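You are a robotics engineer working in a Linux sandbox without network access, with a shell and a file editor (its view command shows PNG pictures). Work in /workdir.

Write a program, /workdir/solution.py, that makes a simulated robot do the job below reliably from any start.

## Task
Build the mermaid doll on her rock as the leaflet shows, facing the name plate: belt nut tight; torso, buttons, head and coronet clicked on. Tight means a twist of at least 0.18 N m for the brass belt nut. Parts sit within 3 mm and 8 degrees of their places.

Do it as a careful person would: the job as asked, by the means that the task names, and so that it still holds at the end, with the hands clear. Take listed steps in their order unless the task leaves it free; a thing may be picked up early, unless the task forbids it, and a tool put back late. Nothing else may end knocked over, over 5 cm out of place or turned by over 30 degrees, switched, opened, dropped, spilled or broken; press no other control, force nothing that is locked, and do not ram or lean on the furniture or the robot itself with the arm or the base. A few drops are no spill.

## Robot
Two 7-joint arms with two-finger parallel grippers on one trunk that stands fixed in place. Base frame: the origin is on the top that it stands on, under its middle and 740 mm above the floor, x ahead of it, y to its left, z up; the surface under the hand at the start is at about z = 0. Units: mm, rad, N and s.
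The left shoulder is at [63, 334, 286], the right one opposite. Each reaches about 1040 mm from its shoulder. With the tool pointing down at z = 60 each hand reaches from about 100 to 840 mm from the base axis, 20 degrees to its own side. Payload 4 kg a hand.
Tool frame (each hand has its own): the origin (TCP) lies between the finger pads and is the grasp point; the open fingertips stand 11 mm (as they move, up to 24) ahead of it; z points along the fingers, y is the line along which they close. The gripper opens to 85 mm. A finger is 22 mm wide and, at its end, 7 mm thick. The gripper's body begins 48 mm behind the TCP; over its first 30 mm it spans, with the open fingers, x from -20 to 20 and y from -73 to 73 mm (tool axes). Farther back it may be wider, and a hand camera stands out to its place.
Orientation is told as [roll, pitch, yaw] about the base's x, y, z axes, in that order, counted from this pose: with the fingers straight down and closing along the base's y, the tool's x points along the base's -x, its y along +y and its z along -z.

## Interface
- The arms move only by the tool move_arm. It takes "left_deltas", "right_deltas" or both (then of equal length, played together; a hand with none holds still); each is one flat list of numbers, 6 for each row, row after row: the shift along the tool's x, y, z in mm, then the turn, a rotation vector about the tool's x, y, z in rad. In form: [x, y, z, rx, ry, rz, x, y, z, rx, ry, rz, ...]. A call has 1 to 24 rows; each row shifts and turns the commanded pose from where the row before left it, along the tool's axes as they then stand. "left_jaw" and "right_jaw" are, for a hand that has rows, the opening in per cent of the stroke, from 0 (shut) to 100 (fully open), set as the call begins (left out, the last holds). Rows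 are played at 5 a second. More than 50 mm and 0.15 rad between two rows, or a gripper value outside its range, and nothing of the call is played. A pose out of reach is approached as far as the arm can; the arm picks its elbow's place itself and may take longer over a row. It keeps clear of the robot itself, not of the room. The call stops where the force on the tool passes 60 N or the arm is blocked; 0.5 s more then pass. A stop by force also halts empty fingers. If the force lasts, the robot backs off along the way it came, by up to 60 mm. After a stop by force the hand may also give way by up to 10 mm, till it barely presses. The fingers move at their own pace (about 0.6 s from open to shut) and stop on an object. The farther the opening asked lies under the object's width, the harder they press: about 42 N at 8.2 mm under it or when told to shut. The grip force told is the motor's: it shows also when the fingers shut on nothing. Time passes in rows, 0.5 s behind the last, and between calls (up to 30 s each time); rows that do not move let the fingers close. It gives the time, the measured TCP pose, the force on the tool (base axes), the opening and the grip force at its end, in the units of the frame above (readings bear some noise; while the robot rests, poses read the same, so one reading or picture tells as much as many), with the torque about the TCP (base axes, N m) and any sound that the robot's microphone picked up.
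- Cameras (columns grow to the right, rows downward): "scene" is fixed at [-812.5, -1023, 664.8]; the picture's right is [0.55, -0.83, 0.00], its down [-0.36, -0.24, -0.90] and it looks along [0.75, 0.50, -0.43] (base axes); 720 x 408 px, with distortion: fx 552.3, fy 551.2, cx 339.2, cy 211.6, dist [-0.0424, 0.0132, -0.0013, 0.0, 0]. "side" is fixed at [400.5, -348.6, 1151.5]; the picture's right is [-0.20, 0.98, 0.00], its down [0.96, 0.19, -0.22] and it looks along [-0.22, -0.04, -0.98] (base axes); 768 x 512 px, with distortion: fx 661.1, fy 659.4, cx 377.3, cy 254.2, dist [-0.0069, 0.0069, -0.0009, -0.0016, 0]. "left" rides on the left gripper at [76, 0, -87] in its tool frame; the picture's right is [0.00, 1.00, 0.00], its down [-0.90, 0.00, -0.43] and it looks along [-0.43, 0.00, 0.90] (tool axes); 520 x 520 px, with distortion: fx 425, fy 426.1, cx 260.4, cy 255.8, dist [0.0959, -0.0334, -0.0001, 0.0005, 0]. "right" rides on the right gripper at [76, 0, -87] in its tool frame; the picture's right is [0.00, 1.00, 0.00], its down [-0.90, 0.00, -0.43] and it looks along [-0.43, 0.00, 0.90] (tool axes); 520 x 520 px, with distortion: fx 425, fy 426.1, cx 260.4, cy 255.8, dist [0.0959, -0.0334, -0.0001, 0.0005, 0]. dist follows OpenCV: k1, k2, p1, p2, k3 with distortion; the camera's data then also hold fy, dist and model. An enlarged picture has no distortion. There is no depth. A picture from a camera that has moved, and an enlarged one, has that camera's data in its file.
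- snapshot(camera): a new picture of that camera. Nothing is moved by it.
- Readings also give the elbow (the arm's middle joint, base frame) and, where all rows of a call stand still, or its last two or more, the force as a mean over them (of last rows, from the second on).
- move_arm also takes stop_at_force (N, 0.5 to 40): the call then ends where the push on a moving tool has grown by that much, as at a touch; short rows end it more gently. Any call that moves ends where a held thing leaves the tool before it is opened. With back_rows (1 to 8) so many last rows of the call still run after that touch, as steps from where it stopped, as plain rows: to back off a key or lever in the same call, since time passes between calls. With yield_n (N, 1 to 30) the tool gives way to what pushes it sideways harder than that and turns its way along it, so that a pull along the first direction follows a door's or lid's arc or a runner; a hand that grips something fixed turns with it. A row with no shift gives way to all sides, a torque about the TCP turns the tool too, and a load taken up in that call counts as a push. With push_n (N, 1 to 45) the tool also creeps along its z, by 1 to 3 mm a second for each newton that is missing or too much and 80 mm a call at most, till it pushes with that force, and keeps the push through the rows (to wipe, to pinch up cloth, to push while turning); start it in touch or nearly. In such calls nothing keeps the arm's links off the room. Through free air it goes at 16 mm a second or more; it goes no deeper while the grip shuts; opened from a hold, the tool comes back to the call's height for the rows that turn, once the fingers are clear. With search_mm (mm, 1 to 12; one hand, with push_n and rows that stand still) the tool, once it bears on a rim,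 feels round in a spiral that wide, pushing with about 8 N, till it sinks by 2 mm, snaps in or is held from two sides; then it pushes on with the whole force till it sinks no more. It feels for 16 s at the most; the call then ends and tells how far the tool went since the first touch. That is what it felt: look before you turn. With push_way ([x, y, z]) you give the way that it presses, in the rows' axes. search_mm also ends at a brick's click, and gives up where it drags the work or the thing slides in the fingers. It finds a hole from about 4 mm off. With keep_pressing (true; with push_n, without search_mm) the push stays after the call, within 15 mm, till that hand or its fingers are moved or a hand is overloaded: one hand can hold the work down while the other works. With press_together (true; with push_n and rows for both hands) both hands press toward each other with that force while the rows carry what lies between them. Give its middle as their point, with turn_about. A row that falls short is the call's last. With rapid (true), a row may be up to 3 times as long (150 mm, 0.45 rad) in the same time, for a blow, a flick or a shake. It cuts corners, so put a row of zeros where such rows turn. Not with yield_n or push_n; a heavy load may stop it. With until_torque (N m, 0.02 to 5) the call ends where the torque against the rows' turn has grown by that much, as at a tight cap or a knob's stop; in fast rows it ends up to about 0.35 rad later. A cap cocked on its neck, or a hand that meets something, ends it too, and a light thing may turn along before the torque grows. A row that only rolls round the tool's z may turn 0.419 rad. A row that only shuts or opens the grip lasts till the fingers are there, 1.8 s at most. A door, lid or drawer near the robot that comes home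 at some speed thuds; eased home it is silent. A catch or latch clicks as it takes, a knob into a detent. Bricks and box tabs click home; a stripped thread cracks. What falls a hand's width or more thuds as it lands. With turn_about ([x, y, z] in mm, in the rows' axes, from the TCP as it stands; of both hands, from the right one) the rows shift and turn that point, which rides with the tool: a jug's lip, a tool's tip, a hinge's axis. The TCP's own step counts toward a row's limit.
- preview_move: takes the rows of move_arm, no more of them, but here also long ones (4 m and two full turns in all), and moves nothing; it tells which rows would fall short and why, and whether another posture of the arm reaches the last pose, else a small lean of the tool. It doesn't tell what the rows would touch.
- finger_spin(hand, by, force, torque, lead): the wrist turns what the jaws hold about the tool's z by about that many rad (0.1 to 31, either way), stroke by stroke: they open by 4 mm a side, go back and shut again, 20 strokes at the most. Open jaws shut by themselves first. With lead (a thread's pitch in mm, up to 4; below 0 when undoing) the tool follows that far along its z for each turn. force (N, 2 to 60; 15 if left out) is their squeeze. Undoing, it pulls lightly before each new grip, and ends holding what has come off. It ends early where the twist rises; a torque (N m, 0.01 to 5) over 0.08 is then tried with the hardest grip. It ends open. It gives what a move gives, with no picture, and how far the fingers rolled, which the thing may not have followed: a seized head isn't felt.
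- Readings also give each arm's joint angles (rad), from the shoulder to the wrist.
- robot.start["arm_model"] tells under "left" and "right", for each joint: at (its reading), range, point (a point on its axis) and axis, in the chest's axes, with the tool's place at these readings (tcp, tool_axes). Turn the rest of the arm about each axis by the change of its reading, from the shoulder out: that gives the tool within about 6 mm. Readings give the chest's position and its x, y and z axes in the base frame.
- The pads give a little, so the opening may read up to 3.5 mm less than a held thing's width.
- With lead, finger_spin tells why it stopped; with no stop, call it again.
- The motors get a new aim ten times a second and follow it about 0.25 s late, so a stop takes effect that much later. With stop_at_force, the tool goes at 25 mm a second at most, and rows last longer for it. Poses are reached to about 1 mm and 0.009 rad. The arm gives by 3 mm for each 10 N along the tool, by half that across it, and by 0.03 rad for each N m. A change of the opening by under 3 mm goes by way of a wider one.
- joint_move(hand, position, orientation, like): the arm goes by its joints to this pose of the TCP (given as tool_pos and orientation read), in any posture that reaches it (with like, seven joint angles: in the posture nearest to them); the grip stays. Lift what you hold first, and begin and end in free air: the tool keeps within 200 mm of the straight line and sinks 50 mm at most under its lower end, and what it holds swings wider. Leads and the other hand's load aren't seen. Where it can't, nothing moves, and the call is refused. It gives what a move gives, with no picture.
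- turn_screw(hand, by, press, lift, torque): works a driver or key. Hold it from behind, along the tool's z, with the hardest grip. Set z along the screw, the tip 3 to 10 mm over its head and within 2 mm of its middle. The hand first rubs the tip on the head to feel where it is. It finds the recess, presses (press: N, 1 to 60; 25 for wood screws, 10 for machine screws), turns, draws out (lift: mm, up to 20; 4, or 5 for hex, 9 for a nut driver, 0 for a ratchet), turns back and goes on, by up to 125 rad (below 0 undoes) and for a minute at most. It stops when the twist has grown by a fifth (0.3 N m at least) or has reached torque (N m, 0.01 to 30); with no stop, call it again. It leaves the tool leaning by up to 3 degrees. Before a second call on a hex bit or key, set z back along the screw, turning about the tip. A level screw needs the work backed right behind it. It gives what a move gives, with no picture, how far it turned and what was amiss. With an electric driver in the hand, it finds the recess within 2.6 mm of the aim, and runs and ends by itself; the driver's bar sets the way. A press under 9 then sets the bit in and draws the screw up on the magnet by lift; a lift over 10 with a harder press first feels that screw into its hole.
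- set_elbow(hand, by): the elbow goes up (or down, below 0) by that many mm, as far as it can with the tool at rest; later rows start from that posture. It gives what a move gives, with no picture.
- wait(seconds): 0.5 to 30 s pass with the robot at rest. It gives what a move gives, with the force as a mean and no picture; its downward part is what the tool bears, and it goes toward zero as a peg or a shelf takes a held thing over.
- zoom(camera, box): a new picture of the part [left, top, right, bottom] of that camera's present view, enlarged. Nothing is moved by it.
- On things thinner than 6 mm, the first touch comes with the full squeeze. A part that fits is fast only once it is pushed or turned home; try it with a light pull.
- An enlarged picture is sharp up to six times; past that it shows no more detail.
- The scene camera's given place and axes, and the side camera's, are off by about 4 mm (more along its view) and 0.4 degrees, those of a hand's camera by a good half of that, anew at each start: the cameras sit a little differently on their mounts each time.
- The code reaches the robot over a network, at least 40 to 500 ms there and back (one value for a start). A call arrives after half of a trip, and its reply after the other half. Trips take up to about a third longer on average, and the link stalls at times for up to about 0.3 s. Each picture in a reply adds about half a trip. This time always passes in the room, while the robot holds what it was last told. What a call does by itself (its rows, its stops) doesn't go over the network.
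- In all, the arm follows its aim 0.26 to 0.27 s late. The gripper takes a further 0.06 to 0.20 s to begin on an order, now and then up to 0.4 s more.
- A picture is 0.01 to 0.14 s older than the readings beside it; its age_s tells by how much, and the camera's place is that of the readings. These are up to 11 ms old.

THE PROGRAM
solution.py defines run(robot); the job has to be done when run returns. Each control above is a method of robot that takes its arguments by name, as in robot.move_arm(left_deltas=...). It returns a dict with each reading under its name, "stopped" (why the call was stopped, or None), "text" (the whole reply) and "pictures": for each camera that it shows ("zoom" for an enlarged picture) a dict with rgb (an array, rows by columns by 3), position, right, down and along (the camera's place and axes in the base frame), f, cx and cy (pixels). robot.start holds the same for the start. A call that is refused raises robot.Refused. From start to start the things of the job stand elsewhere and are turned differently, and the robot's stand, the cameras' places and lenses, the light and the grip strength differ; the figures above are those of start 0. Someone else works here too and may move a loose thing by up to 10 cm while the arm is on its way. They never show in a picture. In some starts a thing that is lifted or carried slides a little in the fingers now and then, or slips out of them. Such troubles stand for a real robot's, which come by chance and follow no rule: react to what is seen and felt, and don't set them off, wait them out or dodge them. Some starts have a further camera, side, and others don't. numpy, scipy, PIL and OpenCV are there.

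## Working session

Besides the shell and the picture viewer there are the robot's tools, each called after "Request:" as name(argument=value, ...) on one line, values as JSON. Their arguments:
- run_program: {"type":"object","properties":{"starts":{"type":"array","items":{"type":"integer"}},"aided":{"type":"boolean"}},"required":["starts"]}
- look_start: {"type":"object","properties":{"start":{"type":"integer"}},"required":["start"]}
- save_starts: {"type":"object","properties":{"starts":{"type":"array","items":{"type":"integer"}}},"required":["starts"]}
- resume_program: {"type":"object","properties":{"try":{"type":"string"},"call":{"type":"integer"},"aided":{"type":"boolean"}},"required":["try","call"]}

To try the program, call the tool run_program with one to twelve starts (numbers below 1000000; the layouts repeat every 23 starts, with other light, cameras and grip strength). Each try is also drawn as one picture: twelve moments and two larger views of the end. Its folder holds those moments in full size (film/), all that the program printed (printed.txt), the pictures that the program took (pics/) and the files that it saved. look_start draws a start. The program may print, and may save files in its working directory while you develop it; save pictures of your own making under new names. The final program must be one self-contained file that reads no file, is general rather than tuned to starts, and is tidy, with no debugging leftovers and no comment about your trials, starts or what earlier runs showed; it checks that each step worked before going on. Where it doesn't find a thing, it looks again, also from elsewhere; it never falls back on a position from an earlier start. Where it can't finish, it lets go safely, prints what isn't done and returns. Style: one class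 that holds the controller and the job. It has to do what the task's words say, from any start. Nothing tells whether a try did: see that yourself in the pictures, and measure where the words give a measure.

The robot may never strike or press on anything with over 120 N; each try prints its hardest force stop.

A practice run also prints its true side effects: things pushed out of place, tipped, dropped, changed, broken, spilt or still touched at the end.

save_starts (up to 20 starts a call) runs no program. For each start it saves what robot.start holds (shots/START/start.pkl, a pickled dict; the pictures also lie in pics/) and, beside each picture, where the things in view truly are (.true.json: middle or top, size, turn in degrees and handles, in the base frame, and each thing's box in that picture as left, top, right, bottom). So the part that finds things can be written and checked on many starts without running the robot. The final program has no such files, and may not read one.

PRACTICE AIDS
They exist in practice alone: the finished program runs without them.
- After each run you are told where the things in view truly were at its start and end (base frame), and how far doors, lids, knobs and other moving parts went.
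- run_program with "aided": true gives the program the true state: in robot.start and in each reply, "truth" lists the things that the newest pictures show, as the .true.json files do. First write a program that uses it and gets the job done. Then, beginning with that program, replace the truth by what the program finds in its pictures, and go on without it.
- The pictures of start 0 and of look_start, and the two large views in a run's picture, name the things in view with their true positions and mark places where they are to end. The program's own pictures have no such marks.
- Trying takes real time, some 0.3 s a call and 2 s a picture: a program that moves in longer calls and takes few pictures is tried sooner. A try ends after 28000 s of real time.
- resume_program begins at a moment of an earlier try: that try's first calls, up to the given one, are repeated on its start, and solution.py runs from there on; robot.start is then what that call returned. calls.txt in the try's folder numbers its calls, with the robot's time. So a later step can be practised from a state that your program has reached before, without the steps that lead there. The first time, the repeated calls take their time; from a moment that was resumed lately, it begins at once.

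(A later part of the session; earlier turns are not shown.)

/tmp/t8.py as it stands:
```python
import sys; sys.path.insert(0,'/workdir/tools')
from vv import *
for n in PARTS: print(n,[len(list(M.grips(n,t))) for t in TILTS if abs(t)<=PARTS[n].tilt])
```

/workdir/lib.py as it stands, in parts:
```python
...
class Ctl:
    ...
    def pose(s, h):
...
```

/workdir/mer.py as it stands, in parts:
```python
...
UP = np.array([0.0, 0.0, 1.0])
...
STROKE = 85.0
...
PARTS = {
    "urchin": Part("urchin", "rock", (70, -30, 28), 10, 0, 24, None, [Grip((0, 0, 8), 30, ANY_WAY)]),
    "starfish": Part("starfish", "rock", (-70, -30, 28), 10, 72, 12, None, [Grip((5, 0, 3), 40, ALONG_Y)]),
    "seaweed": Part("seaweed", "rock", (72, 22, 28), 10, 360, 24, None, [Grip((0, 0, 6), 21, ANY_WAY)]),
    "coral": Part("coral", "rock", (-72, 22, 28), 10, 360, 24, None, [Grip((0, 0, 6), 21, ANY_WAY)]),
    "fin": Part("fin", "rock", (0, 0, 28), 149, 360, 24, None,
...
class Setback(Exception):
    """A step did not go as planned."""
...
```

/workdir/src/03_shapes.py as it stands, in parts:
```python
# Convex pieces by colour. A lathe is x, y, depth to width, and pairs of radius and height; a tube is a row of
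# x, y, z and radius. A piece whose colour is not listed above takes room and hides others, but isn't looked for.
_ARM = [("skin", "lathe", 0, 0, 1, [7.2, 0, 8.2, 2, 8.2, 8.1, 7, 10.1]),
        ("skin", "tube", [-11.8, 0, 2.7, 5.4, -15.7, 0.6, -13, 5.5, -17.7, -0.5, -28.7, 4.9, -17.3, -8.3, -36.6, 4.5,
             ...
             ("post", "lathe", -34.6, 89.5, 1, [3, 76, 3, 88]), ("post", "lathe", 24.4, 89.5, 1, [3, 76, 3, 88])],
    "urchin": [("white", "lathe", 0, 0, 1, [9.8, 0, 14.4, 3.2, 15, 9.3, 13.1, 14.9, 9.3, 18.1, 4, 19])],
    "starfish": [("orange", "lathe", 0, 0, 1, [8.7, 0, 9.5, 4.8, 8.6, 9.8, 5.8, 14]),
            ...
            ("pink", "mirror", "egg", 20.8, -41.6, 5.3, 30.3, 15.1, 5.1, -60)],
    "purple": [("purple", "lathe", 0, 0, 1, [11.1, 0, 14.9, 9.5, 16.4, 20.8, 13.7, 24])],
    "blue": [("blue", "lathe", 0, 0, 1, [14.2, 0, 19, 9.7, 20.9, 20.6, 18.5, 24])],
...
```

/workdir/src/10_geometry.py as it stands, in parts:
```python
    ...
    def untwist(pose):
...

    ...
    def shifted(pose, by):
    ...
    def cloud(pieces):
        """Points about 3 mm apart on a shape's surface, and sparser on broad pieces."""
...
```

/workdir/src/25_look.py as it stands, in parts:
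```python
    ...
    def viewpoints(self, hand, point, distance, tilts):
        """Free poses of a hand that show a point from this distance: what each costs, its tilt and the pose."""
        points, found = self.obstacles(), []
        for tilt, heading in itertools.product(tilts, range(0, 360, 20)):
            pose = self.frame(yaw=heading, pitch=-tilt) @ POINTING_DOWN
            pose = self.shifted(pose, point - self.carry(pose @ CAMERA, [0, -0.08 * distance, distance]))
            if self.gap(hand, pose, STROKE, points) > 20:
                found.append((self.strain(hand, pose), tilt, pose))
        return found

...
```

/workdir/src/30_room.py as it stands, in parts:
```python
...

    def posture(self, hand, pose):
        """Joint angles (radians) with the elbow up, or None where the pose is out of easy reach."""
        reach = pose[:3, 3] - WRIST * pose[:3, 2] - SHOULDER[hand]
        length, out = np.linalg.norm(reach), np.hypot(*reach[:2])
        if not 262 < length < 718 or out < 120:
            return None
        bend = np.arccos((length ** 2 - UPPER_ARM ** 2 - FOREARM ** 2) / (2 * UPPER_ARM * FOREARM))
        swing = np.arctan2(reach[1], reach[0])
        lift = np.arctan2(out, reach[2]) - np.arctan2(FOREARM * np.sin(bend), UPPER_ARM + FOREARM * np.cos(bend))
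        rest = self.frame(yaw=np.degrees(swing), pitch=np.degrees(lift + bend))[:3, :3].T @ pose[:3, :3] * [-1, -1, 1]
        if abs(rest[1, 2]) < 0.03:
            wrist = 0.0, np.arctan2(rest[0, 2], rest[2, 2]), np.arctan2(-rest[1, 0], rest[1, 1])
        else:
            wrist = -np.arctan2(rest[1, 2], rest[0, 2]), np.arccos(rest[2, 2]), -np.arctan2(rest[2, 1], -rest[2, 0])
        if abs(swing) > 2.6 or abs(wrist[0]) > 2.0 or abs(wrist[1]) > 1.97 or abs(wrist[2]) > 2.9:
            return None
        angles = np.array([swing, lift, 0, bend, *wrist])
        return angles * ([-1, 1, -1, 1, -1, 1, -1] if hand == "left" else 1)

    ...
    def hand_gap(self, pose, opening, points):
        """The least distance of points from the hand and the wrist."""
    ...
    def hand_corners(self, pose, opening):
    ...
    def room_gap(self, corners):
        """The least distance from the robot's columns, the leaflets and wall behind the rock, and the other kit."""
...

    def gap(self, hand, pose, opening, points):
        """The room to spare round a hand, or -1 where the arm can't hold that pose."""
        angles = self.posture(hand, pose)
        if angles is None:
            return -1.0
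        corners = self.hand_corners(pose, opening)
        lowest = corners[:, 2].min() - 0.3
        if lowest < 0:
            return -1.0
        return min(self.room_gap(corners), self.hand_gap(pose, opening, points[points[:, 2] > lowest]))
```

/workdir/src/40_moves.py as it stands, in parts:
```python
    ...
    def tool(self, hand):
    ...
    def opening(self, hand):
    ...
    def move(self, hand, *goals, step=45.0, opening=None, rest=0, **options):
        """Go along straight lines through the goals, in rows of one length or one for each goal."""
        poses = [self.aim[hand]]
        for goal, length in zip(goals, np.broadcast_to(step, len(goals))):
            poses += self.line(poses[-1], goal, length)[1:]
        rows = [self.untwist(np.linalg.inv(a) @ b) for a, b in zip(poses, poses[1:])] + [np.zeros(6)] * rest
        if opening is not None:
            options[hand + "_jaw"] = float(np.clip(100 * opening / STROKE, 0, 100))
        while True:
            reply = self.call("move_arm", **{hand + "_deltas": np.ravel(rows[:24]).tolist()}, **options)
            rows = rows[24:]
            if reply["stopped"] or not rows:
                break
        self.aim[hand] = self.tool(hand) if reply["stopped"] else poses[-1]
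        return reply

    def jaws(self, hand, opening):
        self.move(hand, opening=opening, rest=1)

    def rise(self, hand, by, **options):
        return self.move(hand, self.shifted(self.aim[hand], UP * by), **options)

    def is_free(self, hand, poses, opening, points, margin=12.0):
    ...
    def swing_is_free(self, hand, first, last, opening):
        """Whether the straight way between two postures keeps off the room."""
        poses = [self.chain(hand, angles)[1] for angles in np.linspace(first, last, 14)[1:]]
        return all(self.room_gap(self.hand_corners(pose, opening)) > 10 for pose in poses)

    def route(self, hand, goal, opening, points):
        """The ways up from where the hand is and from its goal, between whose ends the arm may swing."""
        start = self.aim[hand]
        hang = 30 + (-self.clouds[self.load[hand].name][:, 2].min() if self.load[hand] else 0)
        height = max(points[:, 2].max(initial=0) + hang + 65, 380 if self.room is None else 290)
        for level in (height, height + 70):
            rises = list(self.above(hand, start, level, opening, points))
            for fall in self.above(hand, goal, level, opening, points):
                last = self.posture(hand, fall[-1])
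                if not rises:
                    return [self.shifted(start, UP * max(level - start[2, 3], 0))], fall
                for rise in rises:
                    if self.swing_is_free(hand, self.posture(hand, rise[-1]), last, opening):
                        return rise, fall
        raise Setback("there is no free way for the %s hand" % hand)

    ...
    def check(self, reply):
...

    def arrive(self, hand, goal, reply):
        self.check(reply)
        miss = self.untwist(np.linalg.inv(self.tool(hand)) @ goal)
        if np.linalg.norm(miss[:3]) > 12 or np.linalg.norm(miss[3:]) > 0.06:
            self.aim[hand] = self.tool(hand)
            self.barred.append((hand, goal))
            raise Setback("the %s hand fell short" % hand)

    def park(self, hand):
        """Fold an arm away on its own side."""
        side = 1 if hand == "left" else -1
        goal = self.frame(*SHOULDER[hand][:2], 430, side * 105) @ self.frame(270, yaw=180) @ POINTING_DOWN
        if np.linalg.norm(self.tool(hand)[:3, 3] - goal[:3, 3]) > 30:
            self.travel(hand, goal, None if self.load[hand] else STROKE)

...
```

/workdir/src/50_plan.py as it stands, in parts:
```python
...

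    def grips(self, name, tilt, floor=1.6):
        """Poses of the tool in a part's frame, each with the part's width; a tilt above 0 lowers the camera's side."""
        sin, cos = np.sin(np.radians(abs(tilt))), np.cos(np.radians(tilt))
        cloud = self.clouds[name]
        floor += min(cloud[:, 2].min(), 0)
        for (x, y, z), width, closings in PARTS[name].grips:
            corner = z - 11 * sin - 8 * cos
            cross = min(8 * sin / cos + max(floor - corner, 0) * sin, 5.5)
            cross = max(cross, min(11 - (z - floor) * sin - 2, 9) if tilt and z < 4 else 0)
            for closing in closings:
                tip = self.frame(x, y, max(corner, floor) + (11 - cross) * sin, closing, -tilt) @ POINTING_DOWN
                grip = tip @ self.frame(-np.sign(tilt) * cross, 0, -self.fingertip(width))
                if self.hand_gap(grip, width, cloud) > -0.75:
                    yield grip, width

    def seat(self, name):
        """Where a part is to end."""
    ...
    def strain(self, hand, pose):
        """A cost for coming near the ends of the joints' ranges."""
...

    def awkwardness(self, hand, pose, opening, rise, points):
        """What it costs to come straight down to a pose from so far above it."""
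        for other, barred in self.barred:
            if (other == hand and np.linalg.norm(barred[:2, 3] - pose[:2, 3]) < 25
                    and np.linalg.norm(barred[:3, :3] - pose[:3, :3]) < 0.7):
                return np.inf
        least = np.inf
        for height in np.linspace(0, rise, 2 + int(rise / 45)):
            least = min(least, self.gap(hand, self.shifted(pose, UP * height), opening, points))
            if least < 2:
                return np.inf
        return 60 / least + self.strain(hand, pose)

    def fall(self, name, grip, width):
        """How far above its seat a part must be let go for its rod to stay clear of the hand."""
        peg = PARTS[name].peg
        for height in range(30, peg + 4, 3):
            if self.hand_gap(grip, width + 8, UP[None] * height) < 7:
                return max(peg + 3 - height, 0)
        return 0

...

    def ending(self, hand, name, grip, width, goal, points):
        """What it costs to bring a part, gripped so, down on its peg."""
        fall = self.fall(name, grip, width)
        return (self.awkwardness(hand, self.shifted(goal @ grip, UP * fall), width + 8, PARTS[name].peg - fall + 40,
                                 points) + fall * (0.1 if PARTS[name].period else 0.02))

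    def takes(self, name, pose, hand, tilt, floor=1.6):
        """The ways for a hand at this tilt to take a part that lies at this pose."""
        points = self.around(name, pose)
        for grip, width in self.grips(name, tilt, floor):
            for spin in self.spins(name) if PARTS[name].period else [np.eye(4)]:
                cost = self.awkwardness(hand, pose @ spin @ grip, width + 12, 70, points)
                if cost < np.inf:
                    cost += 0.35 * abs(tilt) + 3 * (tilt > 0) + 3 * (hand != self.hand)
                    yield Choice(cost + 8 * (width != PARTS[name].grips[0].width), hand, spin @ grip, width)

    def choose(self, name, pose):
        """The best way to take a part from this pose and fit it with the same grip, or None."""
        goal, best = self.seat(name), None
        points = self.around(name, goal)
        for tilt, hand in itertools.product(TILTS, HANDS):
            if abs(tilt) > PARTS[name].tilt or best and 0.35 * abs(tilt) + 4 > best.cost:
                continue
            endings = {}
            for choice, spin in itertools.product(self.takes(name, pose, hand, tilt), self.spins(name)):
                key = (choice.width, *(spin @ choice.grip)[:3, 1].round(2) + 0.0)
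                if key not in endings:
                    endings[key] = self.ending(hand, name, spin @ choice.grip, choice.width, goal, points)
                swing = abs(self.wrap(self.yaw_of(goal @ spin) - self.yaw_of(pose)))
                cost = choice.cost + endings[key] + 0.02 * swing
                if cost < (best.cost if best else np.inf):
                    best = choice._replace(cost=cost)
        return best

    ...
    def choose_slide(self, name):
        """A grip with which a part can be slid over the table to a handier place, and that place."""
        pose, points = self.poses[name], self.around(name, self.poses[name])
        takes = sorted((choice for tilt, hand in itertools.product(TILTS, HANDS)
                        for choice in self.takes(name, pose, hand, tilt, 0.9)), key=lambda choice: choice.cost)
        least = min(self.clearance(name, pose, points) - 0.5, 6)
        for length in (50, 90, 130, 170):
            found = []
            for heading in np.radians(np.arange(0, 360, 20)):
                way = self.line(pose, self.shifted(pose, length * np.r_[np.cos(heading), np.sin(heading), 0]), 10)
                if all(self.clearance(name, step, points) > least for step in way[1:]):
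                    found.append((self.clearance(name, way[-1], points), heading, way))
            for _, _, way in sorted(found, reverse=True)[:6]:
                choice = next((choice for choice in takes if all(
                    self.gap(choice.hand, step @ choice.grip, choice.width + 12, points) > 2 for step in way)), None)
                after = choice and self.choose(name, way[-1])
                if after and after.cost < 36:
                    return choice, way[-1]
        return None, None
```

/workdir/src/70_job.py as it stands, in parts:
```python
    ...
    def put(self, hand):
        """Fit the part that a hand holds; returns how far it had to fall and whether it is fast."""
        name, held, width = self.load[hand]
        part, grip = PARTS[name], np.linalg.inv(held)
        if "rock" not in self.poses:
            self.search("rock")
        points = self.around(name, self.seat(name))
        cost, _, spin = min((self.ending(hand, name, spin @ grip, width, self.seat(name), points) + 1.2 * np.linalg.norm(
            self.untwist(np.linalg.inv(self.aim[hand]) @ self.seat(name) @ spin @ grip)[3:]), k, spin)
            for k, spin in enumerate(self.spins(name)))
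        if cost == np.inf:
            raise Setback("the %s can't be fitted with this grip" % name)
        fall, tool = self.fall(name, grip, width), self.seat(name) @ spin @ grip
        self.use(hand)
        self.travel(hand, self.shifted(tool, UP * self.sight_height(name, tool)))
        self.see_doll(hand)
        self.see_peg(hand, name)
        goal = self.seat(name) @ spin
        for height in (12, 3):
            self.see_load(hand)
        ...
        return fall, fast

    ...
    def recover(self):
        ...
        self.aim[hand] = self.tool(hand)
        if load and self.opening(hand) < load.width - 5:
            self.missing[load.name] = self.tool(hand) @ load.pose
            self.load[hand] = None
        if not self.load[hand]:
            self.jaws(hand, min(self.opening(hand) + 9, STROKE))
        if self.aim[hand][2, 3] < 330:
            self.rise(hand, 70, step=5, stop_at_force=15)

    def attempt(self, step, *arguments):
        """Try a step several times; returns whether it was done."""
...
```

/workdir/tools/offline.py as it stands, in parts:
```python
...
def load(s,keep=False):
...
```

View /tmp/g.png

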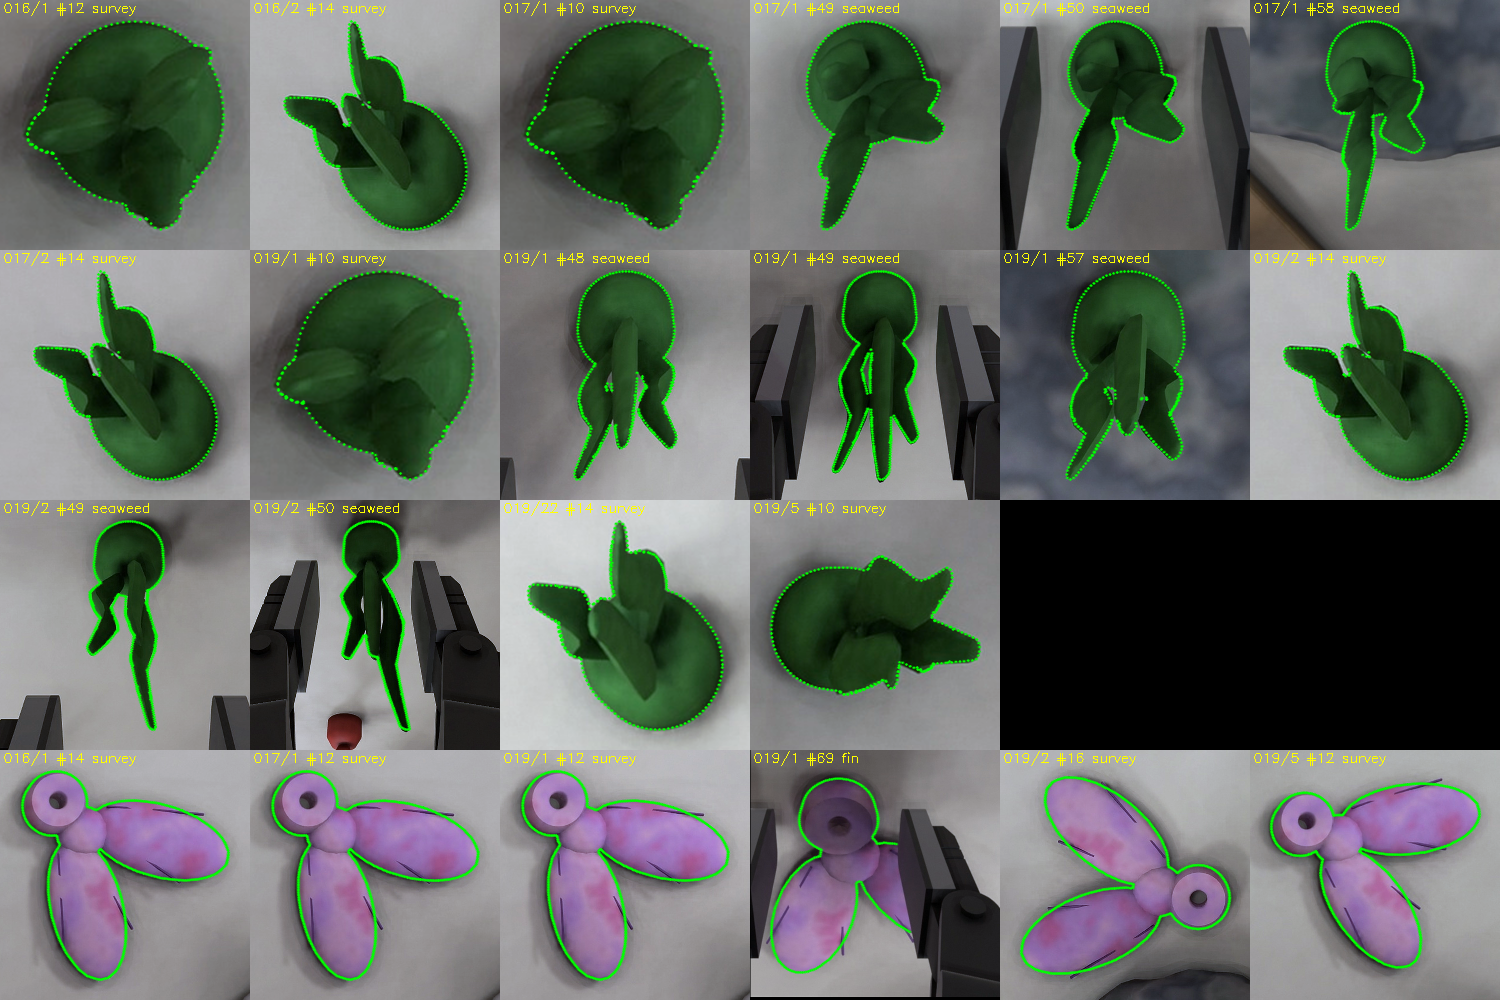

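```bash
cd /workdir; python3 - <<'E'
p='src/03_shapes.py'; s=open(p).read()
a=s.index('    "urchin": ['); b=s.index('    "purple": [')
s=s[:a]+'''    "urchin": [("white", "lathe", 0, 0, 1, [9.8, 0, 14.6, 4.5, 14.9, 9.5, 13.3, 14.9, 9.3, 18.1, 4, 19])],
    "starfish": [("orange", "lathe", 0, 0, 1, [9, 0, 9.2, 4.6, 8.9, 9.1, 6.1, 14]),
                 ("orange", "round", 5, "tube", [9.1, 0, 6.1, 5.3, 18.6, 0, 3.1, 2.5])],
    "seaweed": [("weed", "lathe", 0, 0, 1, [10.5, 0, 10.5, 8.8, 7.3, 14]),
                ("weed", "blades", [17, 13, 55.4, 137, 13, 43.2, 258, 13, 34.2],
                 [0, 1.5, 1.5, 1, 20, 5.4, 3.5, 2, 37, 8.1, 4.6, 2.2, 47, 7.2, 4.6, 2.4, 68, 4.7, 3.8, 1.6,
                  84, 6.7, 2.9, 1.3, 100, 9.2, 1.7, 0.8])],
    "coral": [("red", "lathe", 0, 0, 1, [10.5, 0, 10.5, 8.8, 7.3, 14]),
              ("red", "tube", [0, 0, 14.8, 4.8, 1.2, 0, 29.9, 4, 0, 0, 43.1, 3.4, -2, 0, 57.6, 2.9]),
              ("red", "tube", [1.6, 0, 25.3, 2.6, 8.6, 0, 32.5, 2.6, 10.9, 0, 42.5, 2.1]),
              ("red", "tube", [0.3, 0.4, 42.3, 2.8, 4.7, 7.2, 49.5, 2.6, 5.9, 9.3, 59.8, 2.1]),
              ("red", "tube", [-1.2, 1.1, 31.2, 2.7, -4.4, 7.2, 37.4, 2.8, -5.6, 9.4, 47.8, 2.1]),
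              ("red", "tube", [-0.5, -1.6, 37.7, 3.6, -4.2, -7.1, 42.3, 2.5, -5.4, -9.6, 52.7, 2.1])],
    "fin": [("pink", "lathe", 0, 0, 1, [10.9, 0, 12.8, 2, 13, 8.4, 10.3, 12]),
            ("pink", "egg", 0, -16.8, 5.9, 10.7, 10.6, 5.7, 0),
            ("pink", "mirror", "egg", 21, -41.9, 5.4, 30.5, 15.1, 5, -60)],
'''+s[b:]
s=s.replace("""# Convex pieces by colour. A lathe is x, y, depth to width, and pairs of radius and height; a tube is a row of
# x, y, z and radius. A piece""","""# Convex pieces by colour. A lathe is x, y, depth to width, and pairs of radius and height; a tube is a row of
# x, y, z and radius; blades are a row of heading, foot and length, and one of per cent along, reach and half sizes.
# A piece""")
open(p,'w').write(s)

p='src/30_room.py'; s=open(p).read()
s=s.replace('''    def posture(self, hand, pose):
        """Joint angles (radians) with the elbow up, or None where the pose is out of easy reach."""''','''    def posture(self, hand, pose, spare=0):
        """Joint angles (radians) with the elbow up, or None where the pose is out of reach; spare keeps a reserve."""''')
s=s.replace("if not 262 < length < 718 or out < 120:","if not 248 + 16 * spare < length < 728 - 12 * spare or out < 105 + 15 * spare:")
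s=s.replace("if abs(swing) > 2.6 or abs(wrist[0]) > 2.0 or abs(wrist[1]) > 1.97 or abs(wrist[2]) > 2.9:","if (np.abs([swing, *wrist]) > np.array([2.7, 2.1, 2.03, 3.0]) - 0.08 * spare).any():")
s=s.replace('''    def gap(self, hand, pose, opening, points):
        """The room to spare round a hand, or -1 where the arm can't hold that pose."""
        angles = self.posture(hand, pose)''','''    def gap(self, hand, pose, opening, points, spare=0):
        """The free room round a hand, or -1 where the arm can't hold that pose."""
        angles = self.posture(hand, pose, spare)''')
s=s.replace("return min(self.room_gap(corners), self.hand_gap(pose, opening, points[points[:, 2] > lowest]))","return min(self.room_gap(corners) - 5 * spare, self.hand_gap(pose, opening, points[points[:, 2] > lowest]))")
s=s.replace("lowest = corners[:, 2].min() - 0.3","lowest = corners[:, 2].min() + 0.5")
open(p,'w').write(s)

p='src/25_look.py'; s=open(p).read()
s=s.replace("if self.gap(hand, pose, STROKE, points) > 20:","if self.gap(hand, pose, STROKE, points, 1) > 20 and not self.is_barred(hand, pose):")
open(p,'w').write(s)

p='src/50_plan.py'; s=open(p).read()
s=s.replace("def grips(self, name, tilt, floor=1.6):","def grips(self, name, tilt):")
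s=s.replace("""        floor += min(cloud[:, 2].min(), 0)
        for (x, y, z), width, closings in PARTS[name].grips:
            corner = z - 11 * sin - 8 * cos
            cross = min(8 * sin / cos + max(floor - corner, 0) * sin, 5.5)
            cross = max(cross, min(11 - (z - floor) * sin - 2, 9) if tilt and z < 4 else 0)
""","""        for (x, y, z), width, closings in PARTS[name].grips:
            floor, corner = min(cloud[:, 2].min(), 0) + np.clip(0.5 * z - 1.5, 0, 1.2), z - 11 * sin - 8 * cos
            cross = min(8 * sin / cos + max(floor - corner, 0) * sin, 5.5) if z > 4 else min(0.5 * abs(tilt), 7.5)
""").replace("floor, corner = min(cloud[:, 2].min(), 0) + np.clip(0.5 * z - 1.5, 0, 1.2), z - 11 * sin - 8 * cos","floor = np.clip(0.5 * z - 1.5, 0, 1.2) if z > 0 else -np.inf\n            corner = z - 11 * sin - 8 * cos").replace("if z > 4 else min(0.5","if abs(z) > 4 else min(0.5")
a=s.index("    def awkwardness("); b=s.index("    def fall(")
s=s[:a]+'''    def is_barred(self, hand, pose):
        return any(other == hand and np.linalg.norm(barred[:2, 3] - pose[:2, 3]) < 25
                   and np.linalg.norm(barred[:3, :3] - pose[:3, :3]) < 0.5 for other, barred in self.barred)

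    def awkwardness(self, hand, pose, opening, rise, points, spare=1):
        """What it costs to come straight down to a pose from so far above it."""
        if spare and self.is_barred(hand, pose):
            return np.inf
        least = np.inf
        for height in np.linspace(0, rise, 2 + int(rise / 45)):
            least = min(least, self.gap(hand, self.shifted(pose, UP * height), opening, points, spare))
            if least < 0.3 + 2 * spare:
                return np.inf
        return 60 / least + self.strain(hand, pose)

'''+s[b:]
s=s.replace("def ending(self, hand, name, grip, width, goal, points):","def ending(self, hand, name, grip, width, goal, points, spare=1):")
s=s.replace("                                 points) + fall *","                                 points, spare) + fall *")
s=s.replace("def takes(self, name, pose, hand, tilt, floor=1.6):","def takes(self, name, pose, hand, tilt):").replace("self.grips(name, tilt, floor)","self.grips(name, tilt)").replace("self.takes(name, pose, hand, tilt, 0.9)","self.takes(name, pose, hand, tilt)")
open(p,'w').write(s)

p='src/70_job.py'; s=open(p).read()
s=s.replace("width, self.seat(name), points) + 1.2","width, self.seat(name), points, 0) + 1.2")
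s=s.replace("""        self.aim[hand] = self.tool(hand)
        if load and self.opening(hand) < load.width - 5:
            self.missing[load.name] = self.tool(hand) @ load.pose
            self.load[hand] = None
        if not self.load[hand]:
            self.jaws(hand, min(self.opening(hand) + 9, STROKE))
        if self.aim[hand][2, 3] < 330:
            self.rise(hand, 70, step=5, stop_at_force=15)
""","""        if load and self.opening(hand) < load.width - 5:
            self.missing[load.name] = self.tool(hand) @ load.pose
            self.load[hand] = None
        if not self.load[hand]:
            self.jaws(hand, min(self.opening(hand) + 9, STROKE))
        if self.aim[hand][2, 3] < 200:
            self.rise(hand, 60, step=5, stop_at_force=15, rest=2)
        self.aim[hand] = self.tool(hand)
""")
open(p,'w').write(s)

p='src/40_moves.py'; s=open(p).read()
a=s.index("    def arrive("); b=s.index("    def park(")
s=s[:a]+'''    def arrive(self, hand, goal, reply):
        """Make sure that a hand has got to its goal."""
        self.check(reply)
        for _ in range(2):
            miss = self.untwist(np.linalg.inv(self.tool(hand)) @ goal)
            if np.linalg.norm(miss[:3]) < 6 and np.linalg.norm(miss[3:]) < 0.04:
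                return
            self.aim[hand] = self.tool(hand)
            self.check(self.move(hand, goal, step=5, stop_at_force=10, rest=2))
        self.aim[hand] = self.tool(hand)
        self.barred.append((hand, goal))
        raise Setback("the %s hand fell short" % hand)

'''+s[b:]
s=s.replace("""        raise Setback("there is no free way""","""        self.barred.append((hand, goal))
        raise Setback("there is no free way""")
s=s.replace("self.hand_corners(pose, opening)) > 10 for pose","self.hand_corners(pose, opening)) > 6 for pose")
open(p,'w').write(s)
E
python3 build.py; python3 /tmp/t8.py | head -5;  (python3 tools/layouts.py 0 1 2 3 4 5 6 7 8 9 10 > /tmp/l1.txt &  python3 tools/layouts.py 11 12 13 14 15 16 17 18 19 20 21 22 > /tmp/l2.txt; wait); cat /tmp/l1.txt /tmp/l2.txt
```

```text
urchin [24, 24, 24, 24, 24]
starfish [2, 2, 2]
seaweed [10, 10, 10, 12, 12]
coral [2, 8, 8, 8, 8]
fin [8, 6, 6, 8, 8]
0 urc:R12/18 sta:L-12/19 sea:R12/29 cor:SLIDE L24/19 50>L-12/22 fin:R24/29 pur:R24/17 blu:R12/15 tea:R12/14 gre:R12/15 fri:R/9 nut:R/8 tor:R/6 rar:R/13 lar:R/11 rbu:R/14 lbu:R/8 nec:R/10 hea:R-12/13 wig:R/7 cor:R/4 27s
1 urc:L/8 sta:R/10 sea:R-24/19 cor:R-12/12 fin:R/13 pur:R-24/14 blu:L/8 tea:L/4 gre:L/5 fri:L/5 nut:L/4 tor:L/4 rar:L/11 lar:L/11 rbu:L/8 lbu:L/7 nec:L/10 hea:L-12/13 wig:L/7 cor:L/4 14s
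2 urc:R12/19 sta:L-12/19 sea:R12/29 cor:L-24/24 fin:SLIDE L-12v/18 50>R24/29 pur:R24/16 blu:R12/15 tea:R12/15 gre:R12/15 fri:R/9 nut:R/8 tor:R/6 rar:R/13 lar:R/11 rbu:R/12 lbu:R/7 nec:R/10 hea:R-12/13 wig:R/7 cor:R/4 31s
3 urc:L/10 sta:R/14 sea:R-24/19 cor:R-12/12 fin:R/14 pur:R-24/13 blu:R/6 tea:L/7 gre:L/5 fri:L/4 nut:L/4 tor:L/5 rar:L/12 lar:L/12 rbu:L/11 lbu:L/14 nec:L12/21 hea:L-12/13 wig:L/8 cor:L/7 18s
4 urc:L/6 sta:R-12/29 sea:R-12/16 cor:SLIDE R-38/17 50>R-12/20 fin:R/14 pur:R-24/13 blu:L/8 tea:L/4 gre:L/5 fri:L/4 nut:L/4 tor:L/4 rar:L/11 lar:L/12 rbu:L/8 lbu:L/7 nec:L/10 hea:L-12/13 wig:L/8 cor:L/4 15s
5 urc:L/6 sta:R/12 sea:SLIDE R-38/18 50>R12/17 cor:R-12/12 fin:R/12 pur:R-24/14 blu:L/8 tea:L/4 gre:L/5 fri:L/4 nut:L/4 tor:L/4 rar:L/11 lar:L/11 rbu:L/8 lbu:L/7 nec:L/10 hea:L-12/13 wig:L/7 cor:L/4 19s
6 urc:L/6 sta:SLIDE L39/32 50>R-12/20 sea:R-24/24 cor:R-12/13 fin:R/16 pur:L/12 blu:L/5 tea:L/4 gre:L/5 fri:L/4 nut:L/4 tor:L/4 rar:L/11 lar:L/11 rbu:L/8 lbu:L/7 nec:L/10 hea:L-12/13 wig:L/7 cor:L/4 15s
7 urc:L/6 sta:R-12/13 sea:R-24/19 cor:R24/18 fin:R/15 pur:R-12/13 blu:L/8 tea:L/4 gre:L/5 fri:L/4 nut:L/4 tor:L/5 rar:L/12 lar:L/12 rbu:L/10 lbu:L/15 nec:L12/20 hea:L-12/13 wig:L/8 cor:L/7 17s
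8 urc:R12/19 sta:L-12/20 sea:SLIDE L12/12 90>R12/34 cor:SLIDE L24/19 50>L-12/20 fin:R24/34 pur:R12/15 blu:R12/15 tea:R12/14 gre:R12/15 fri:R/9 nut:R/10 tor:R/6 rar:R/13 lar:R/12 rbu:R/13 lbu:R/8 nec:R/10 hea:R-12/14 wig:R/8 cor:R/4 42s
9 urc:L/8 sta:SLIDE L34/23 50>R-12/18 sea:L/18 cor:L12/14 fin:R/16 pur:R-24/14 blu:L/8 tea:L/4 gre:L/5 fri:L/4 nut:L/4 tor:L/4 rar:L/11 lar:L/11 rbu:L/8 lbu:L/7 nec:L/10 hea:L-12/13 wig:L/7 cor:L/4 14s
10 urc:L/5 sta:SLIDE L34/19 50>R-12/15 sea:L12/26 cor:L12/15 fin:R/15 pur:L/12 blu:L/5 tea:L/4 gre:L/5 fri:L/4 nut:L/4 tor:L/4 rar:L/11 lar:L/11 rbu:L/8 lbu:L/7 nec:L/10 hea:L-12/12 wig:L/7 cor:L/4 13s
11 urc:L/5 sta:R-12/14 sea:SLIDE L24/21 50>R-24/30 cor:R-24/18 fin:Rv/25 pur:L/12 blu:L/5 tea:L/4 gre:L/5 fri:L/4 nut:L/4 tor:L/4 rar:L/12 lar:L/12 rbu:L/10 lbu:L/10 nec:L/9 hea:L-12/13 wig:L/8 cor:L/4 19s
12 urc:L/5 sta:R-12/17 sea:R-24/22 cor:R-12/13 fin:R/25 pur:L/12 blu:L/5 tea:L/4 gre:L/5 fri:L/4 nut:L/4 tor:L/4 rar:L/11 lar:L/11 rbu:L/8 lbu:L/7 nec:L/10 hea:L-12/13 wig:L/7 cor:L/4 13s
13 urc:L/5 sta:R-12/13 sea:R-24/20 cor:R24/19 fin:R/13 pur:R-24/13 blu:L/8 tea:L/4 gre:L/5 fri:L/4 nut:L/4 tor:L/4 rar:L/11 lar:L/11 rbu:L/8 lbu:L/7 nec:L/10 hea:L-12/13 wig:L/7 cor:L/4 14s
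14 urc:L/6 sta:R-12/14 sea:L/19 cor:SLIDE R12/13 50>R-12/16 fin:R/13 pur:R-12/13 blu:L/8 tea:L/4 gre:L/5 fri:L/4 nut:L/4 tor:L/4 rar:L/11 lar:L/11 rbu:L/8 lbu:L/7 nec:L/10 hea:L-12/13 wig:L/7 cor:L/4 21s
15 urc:L/6 sta:R/10 sea:R-24/18 cor:L24/25 fin:R/18 pur:R-12/10 blu:L/8 tea:L/4 gre:L/5 fri:L/4 nut:L/4 tor:L/4 rar:L/11 lar:L/11 rbu:L/8 lbu:L/7 nec:L/10 hea:L-12/13 wig:L/7 cor:L/4 15s
16 urc:L/5 sta:SLIDE R-30/19 50>R-12/13 sea:R-24/21 cor:R-12/13 fin:R/13 pur:L/12 blu:L/5 tea:L/4 gre:L/4 fri:L/4 nut:L/4 tor:L/5 rar:L/12 lar:L/12 rbu:L/8 lbu:L/7 nec:L/9 hea:L-12/13 wig:L/8 cor:L/4 15s
17 urc:L/6 sta:R12/18 sea:R-12/18 cor:R-12/13 fin:SLIDE L39v/50 50>R/16 pur:R-24/12 blu:L/8 tea:L/4 gre:L/5 fri:L/4 nut:L/4 tor:L/4 rar:L/11 lar:L/11 rbu:L/14 lbu:L/9 nec:L/10 hea:L-12/13 wig:L/7 cor:L/4 21s
18 urc:L/5 sta:SLIDE L39/28 50>R-12/19 sea:L/18 cor:L12/14 fin:R/16 pur:R-24/13 blu:L/8 tea:L/4 gre:L/4 fri:L/4 nut:L/4 tor:L/4 rar:L/11 lar:L/11 rbu:L/8 lbu:L/7 nec:L/10 hea:L-12/12 wig:L/7 cor:L/4 15s
19 urc:L/5 sta:R-12/14 sea:R-12/23 cor:SLIDE R-30/15 50>L24/25 fin:R/17 pur:L/11 blu:L/5 tea:L/6 gre:L/4 fri:L/4 nut:L/4 tor:L/4 rar:L/11 lar:L/11 rbu:L/8 lbu:L/7 nec:L/10 hea:L-12/13 wig:L/7 cor:L/4 17s
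20 urc:R12/18 sta:L-12/21 sea:R12/31 cor:L-12/20 fin:SLIDE R34/35 50>R24/26 pur:R24/16 blu:R12/15 tea:R12/15 gre:R12/15 fri:R/10 nut:R/8 tor:R/6 rar:R/13 lar:R/11 rbu:R/11 lbu:R/7 nec:R/10 hea:R-12/13 wig:R/7 cor:R/4 29s
21 urc:L-12/16 sta:R/15 sea:SLIDE R-24/10 50>R-12/16 cor:R-12/13 fin:Rv/23 pur:L/12 blu:L/5 tea:L/4 gre:L/5 fri:L/4 nut:L/4 tor:L/4 rar:L/11 lar:L/12 rbu:L/8 lbu:L/7 nec:L/10 hea:L-12/13 wig:L/8 cor:L/4 20s
22 urc:R12/19 sta:L12/24 sea:R12/29 cor:L24/25 fin:R24/32 pur:R12/16 blu:R12/15 tea:R12/15 gre:R12/15 fri:R/9 nut:R/8 tor:R/6 rar:R/13 lar:R/11 rbu:R/12 lbu:R/7 nec:R/10 hea:R-12/13 wig:R/7 cor:R/4 27s
```

```bash
cd /workdir && ls && wc -l src/*.py tools/*.py
```

```text
__pycache__
build.py
dev.py
grid.py
lg
lib.py
mer.py
pics
runs
shots
solution.py
src
start0
tools
    18 src/00_head.py
     9 src/01_robot.py
    14 src/02_colours.py
    62 src/03_shapes.py
    46 src/04_parts.py
    29 src/05_class.py
   119 src/10_geometry.py
   201 src/20_fit.py
    95 src/25_look.py
    91 src/30_room.py
   179 src/40_moves.py
   120 src/50_plan.py
   148 src/60_find.py
   278 src/70_job.py
    19 tools/carve.py
    96 tools/devrun.py
    65 tools/exp.py
    50 tools/layouts.py
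    29 tools/model0.py
    29 tools/offline.py
    48 tools/refine.py
    49 tools/refit.py
    35 tools/tri.py
    24 tools/vv.py
  1853 total
```

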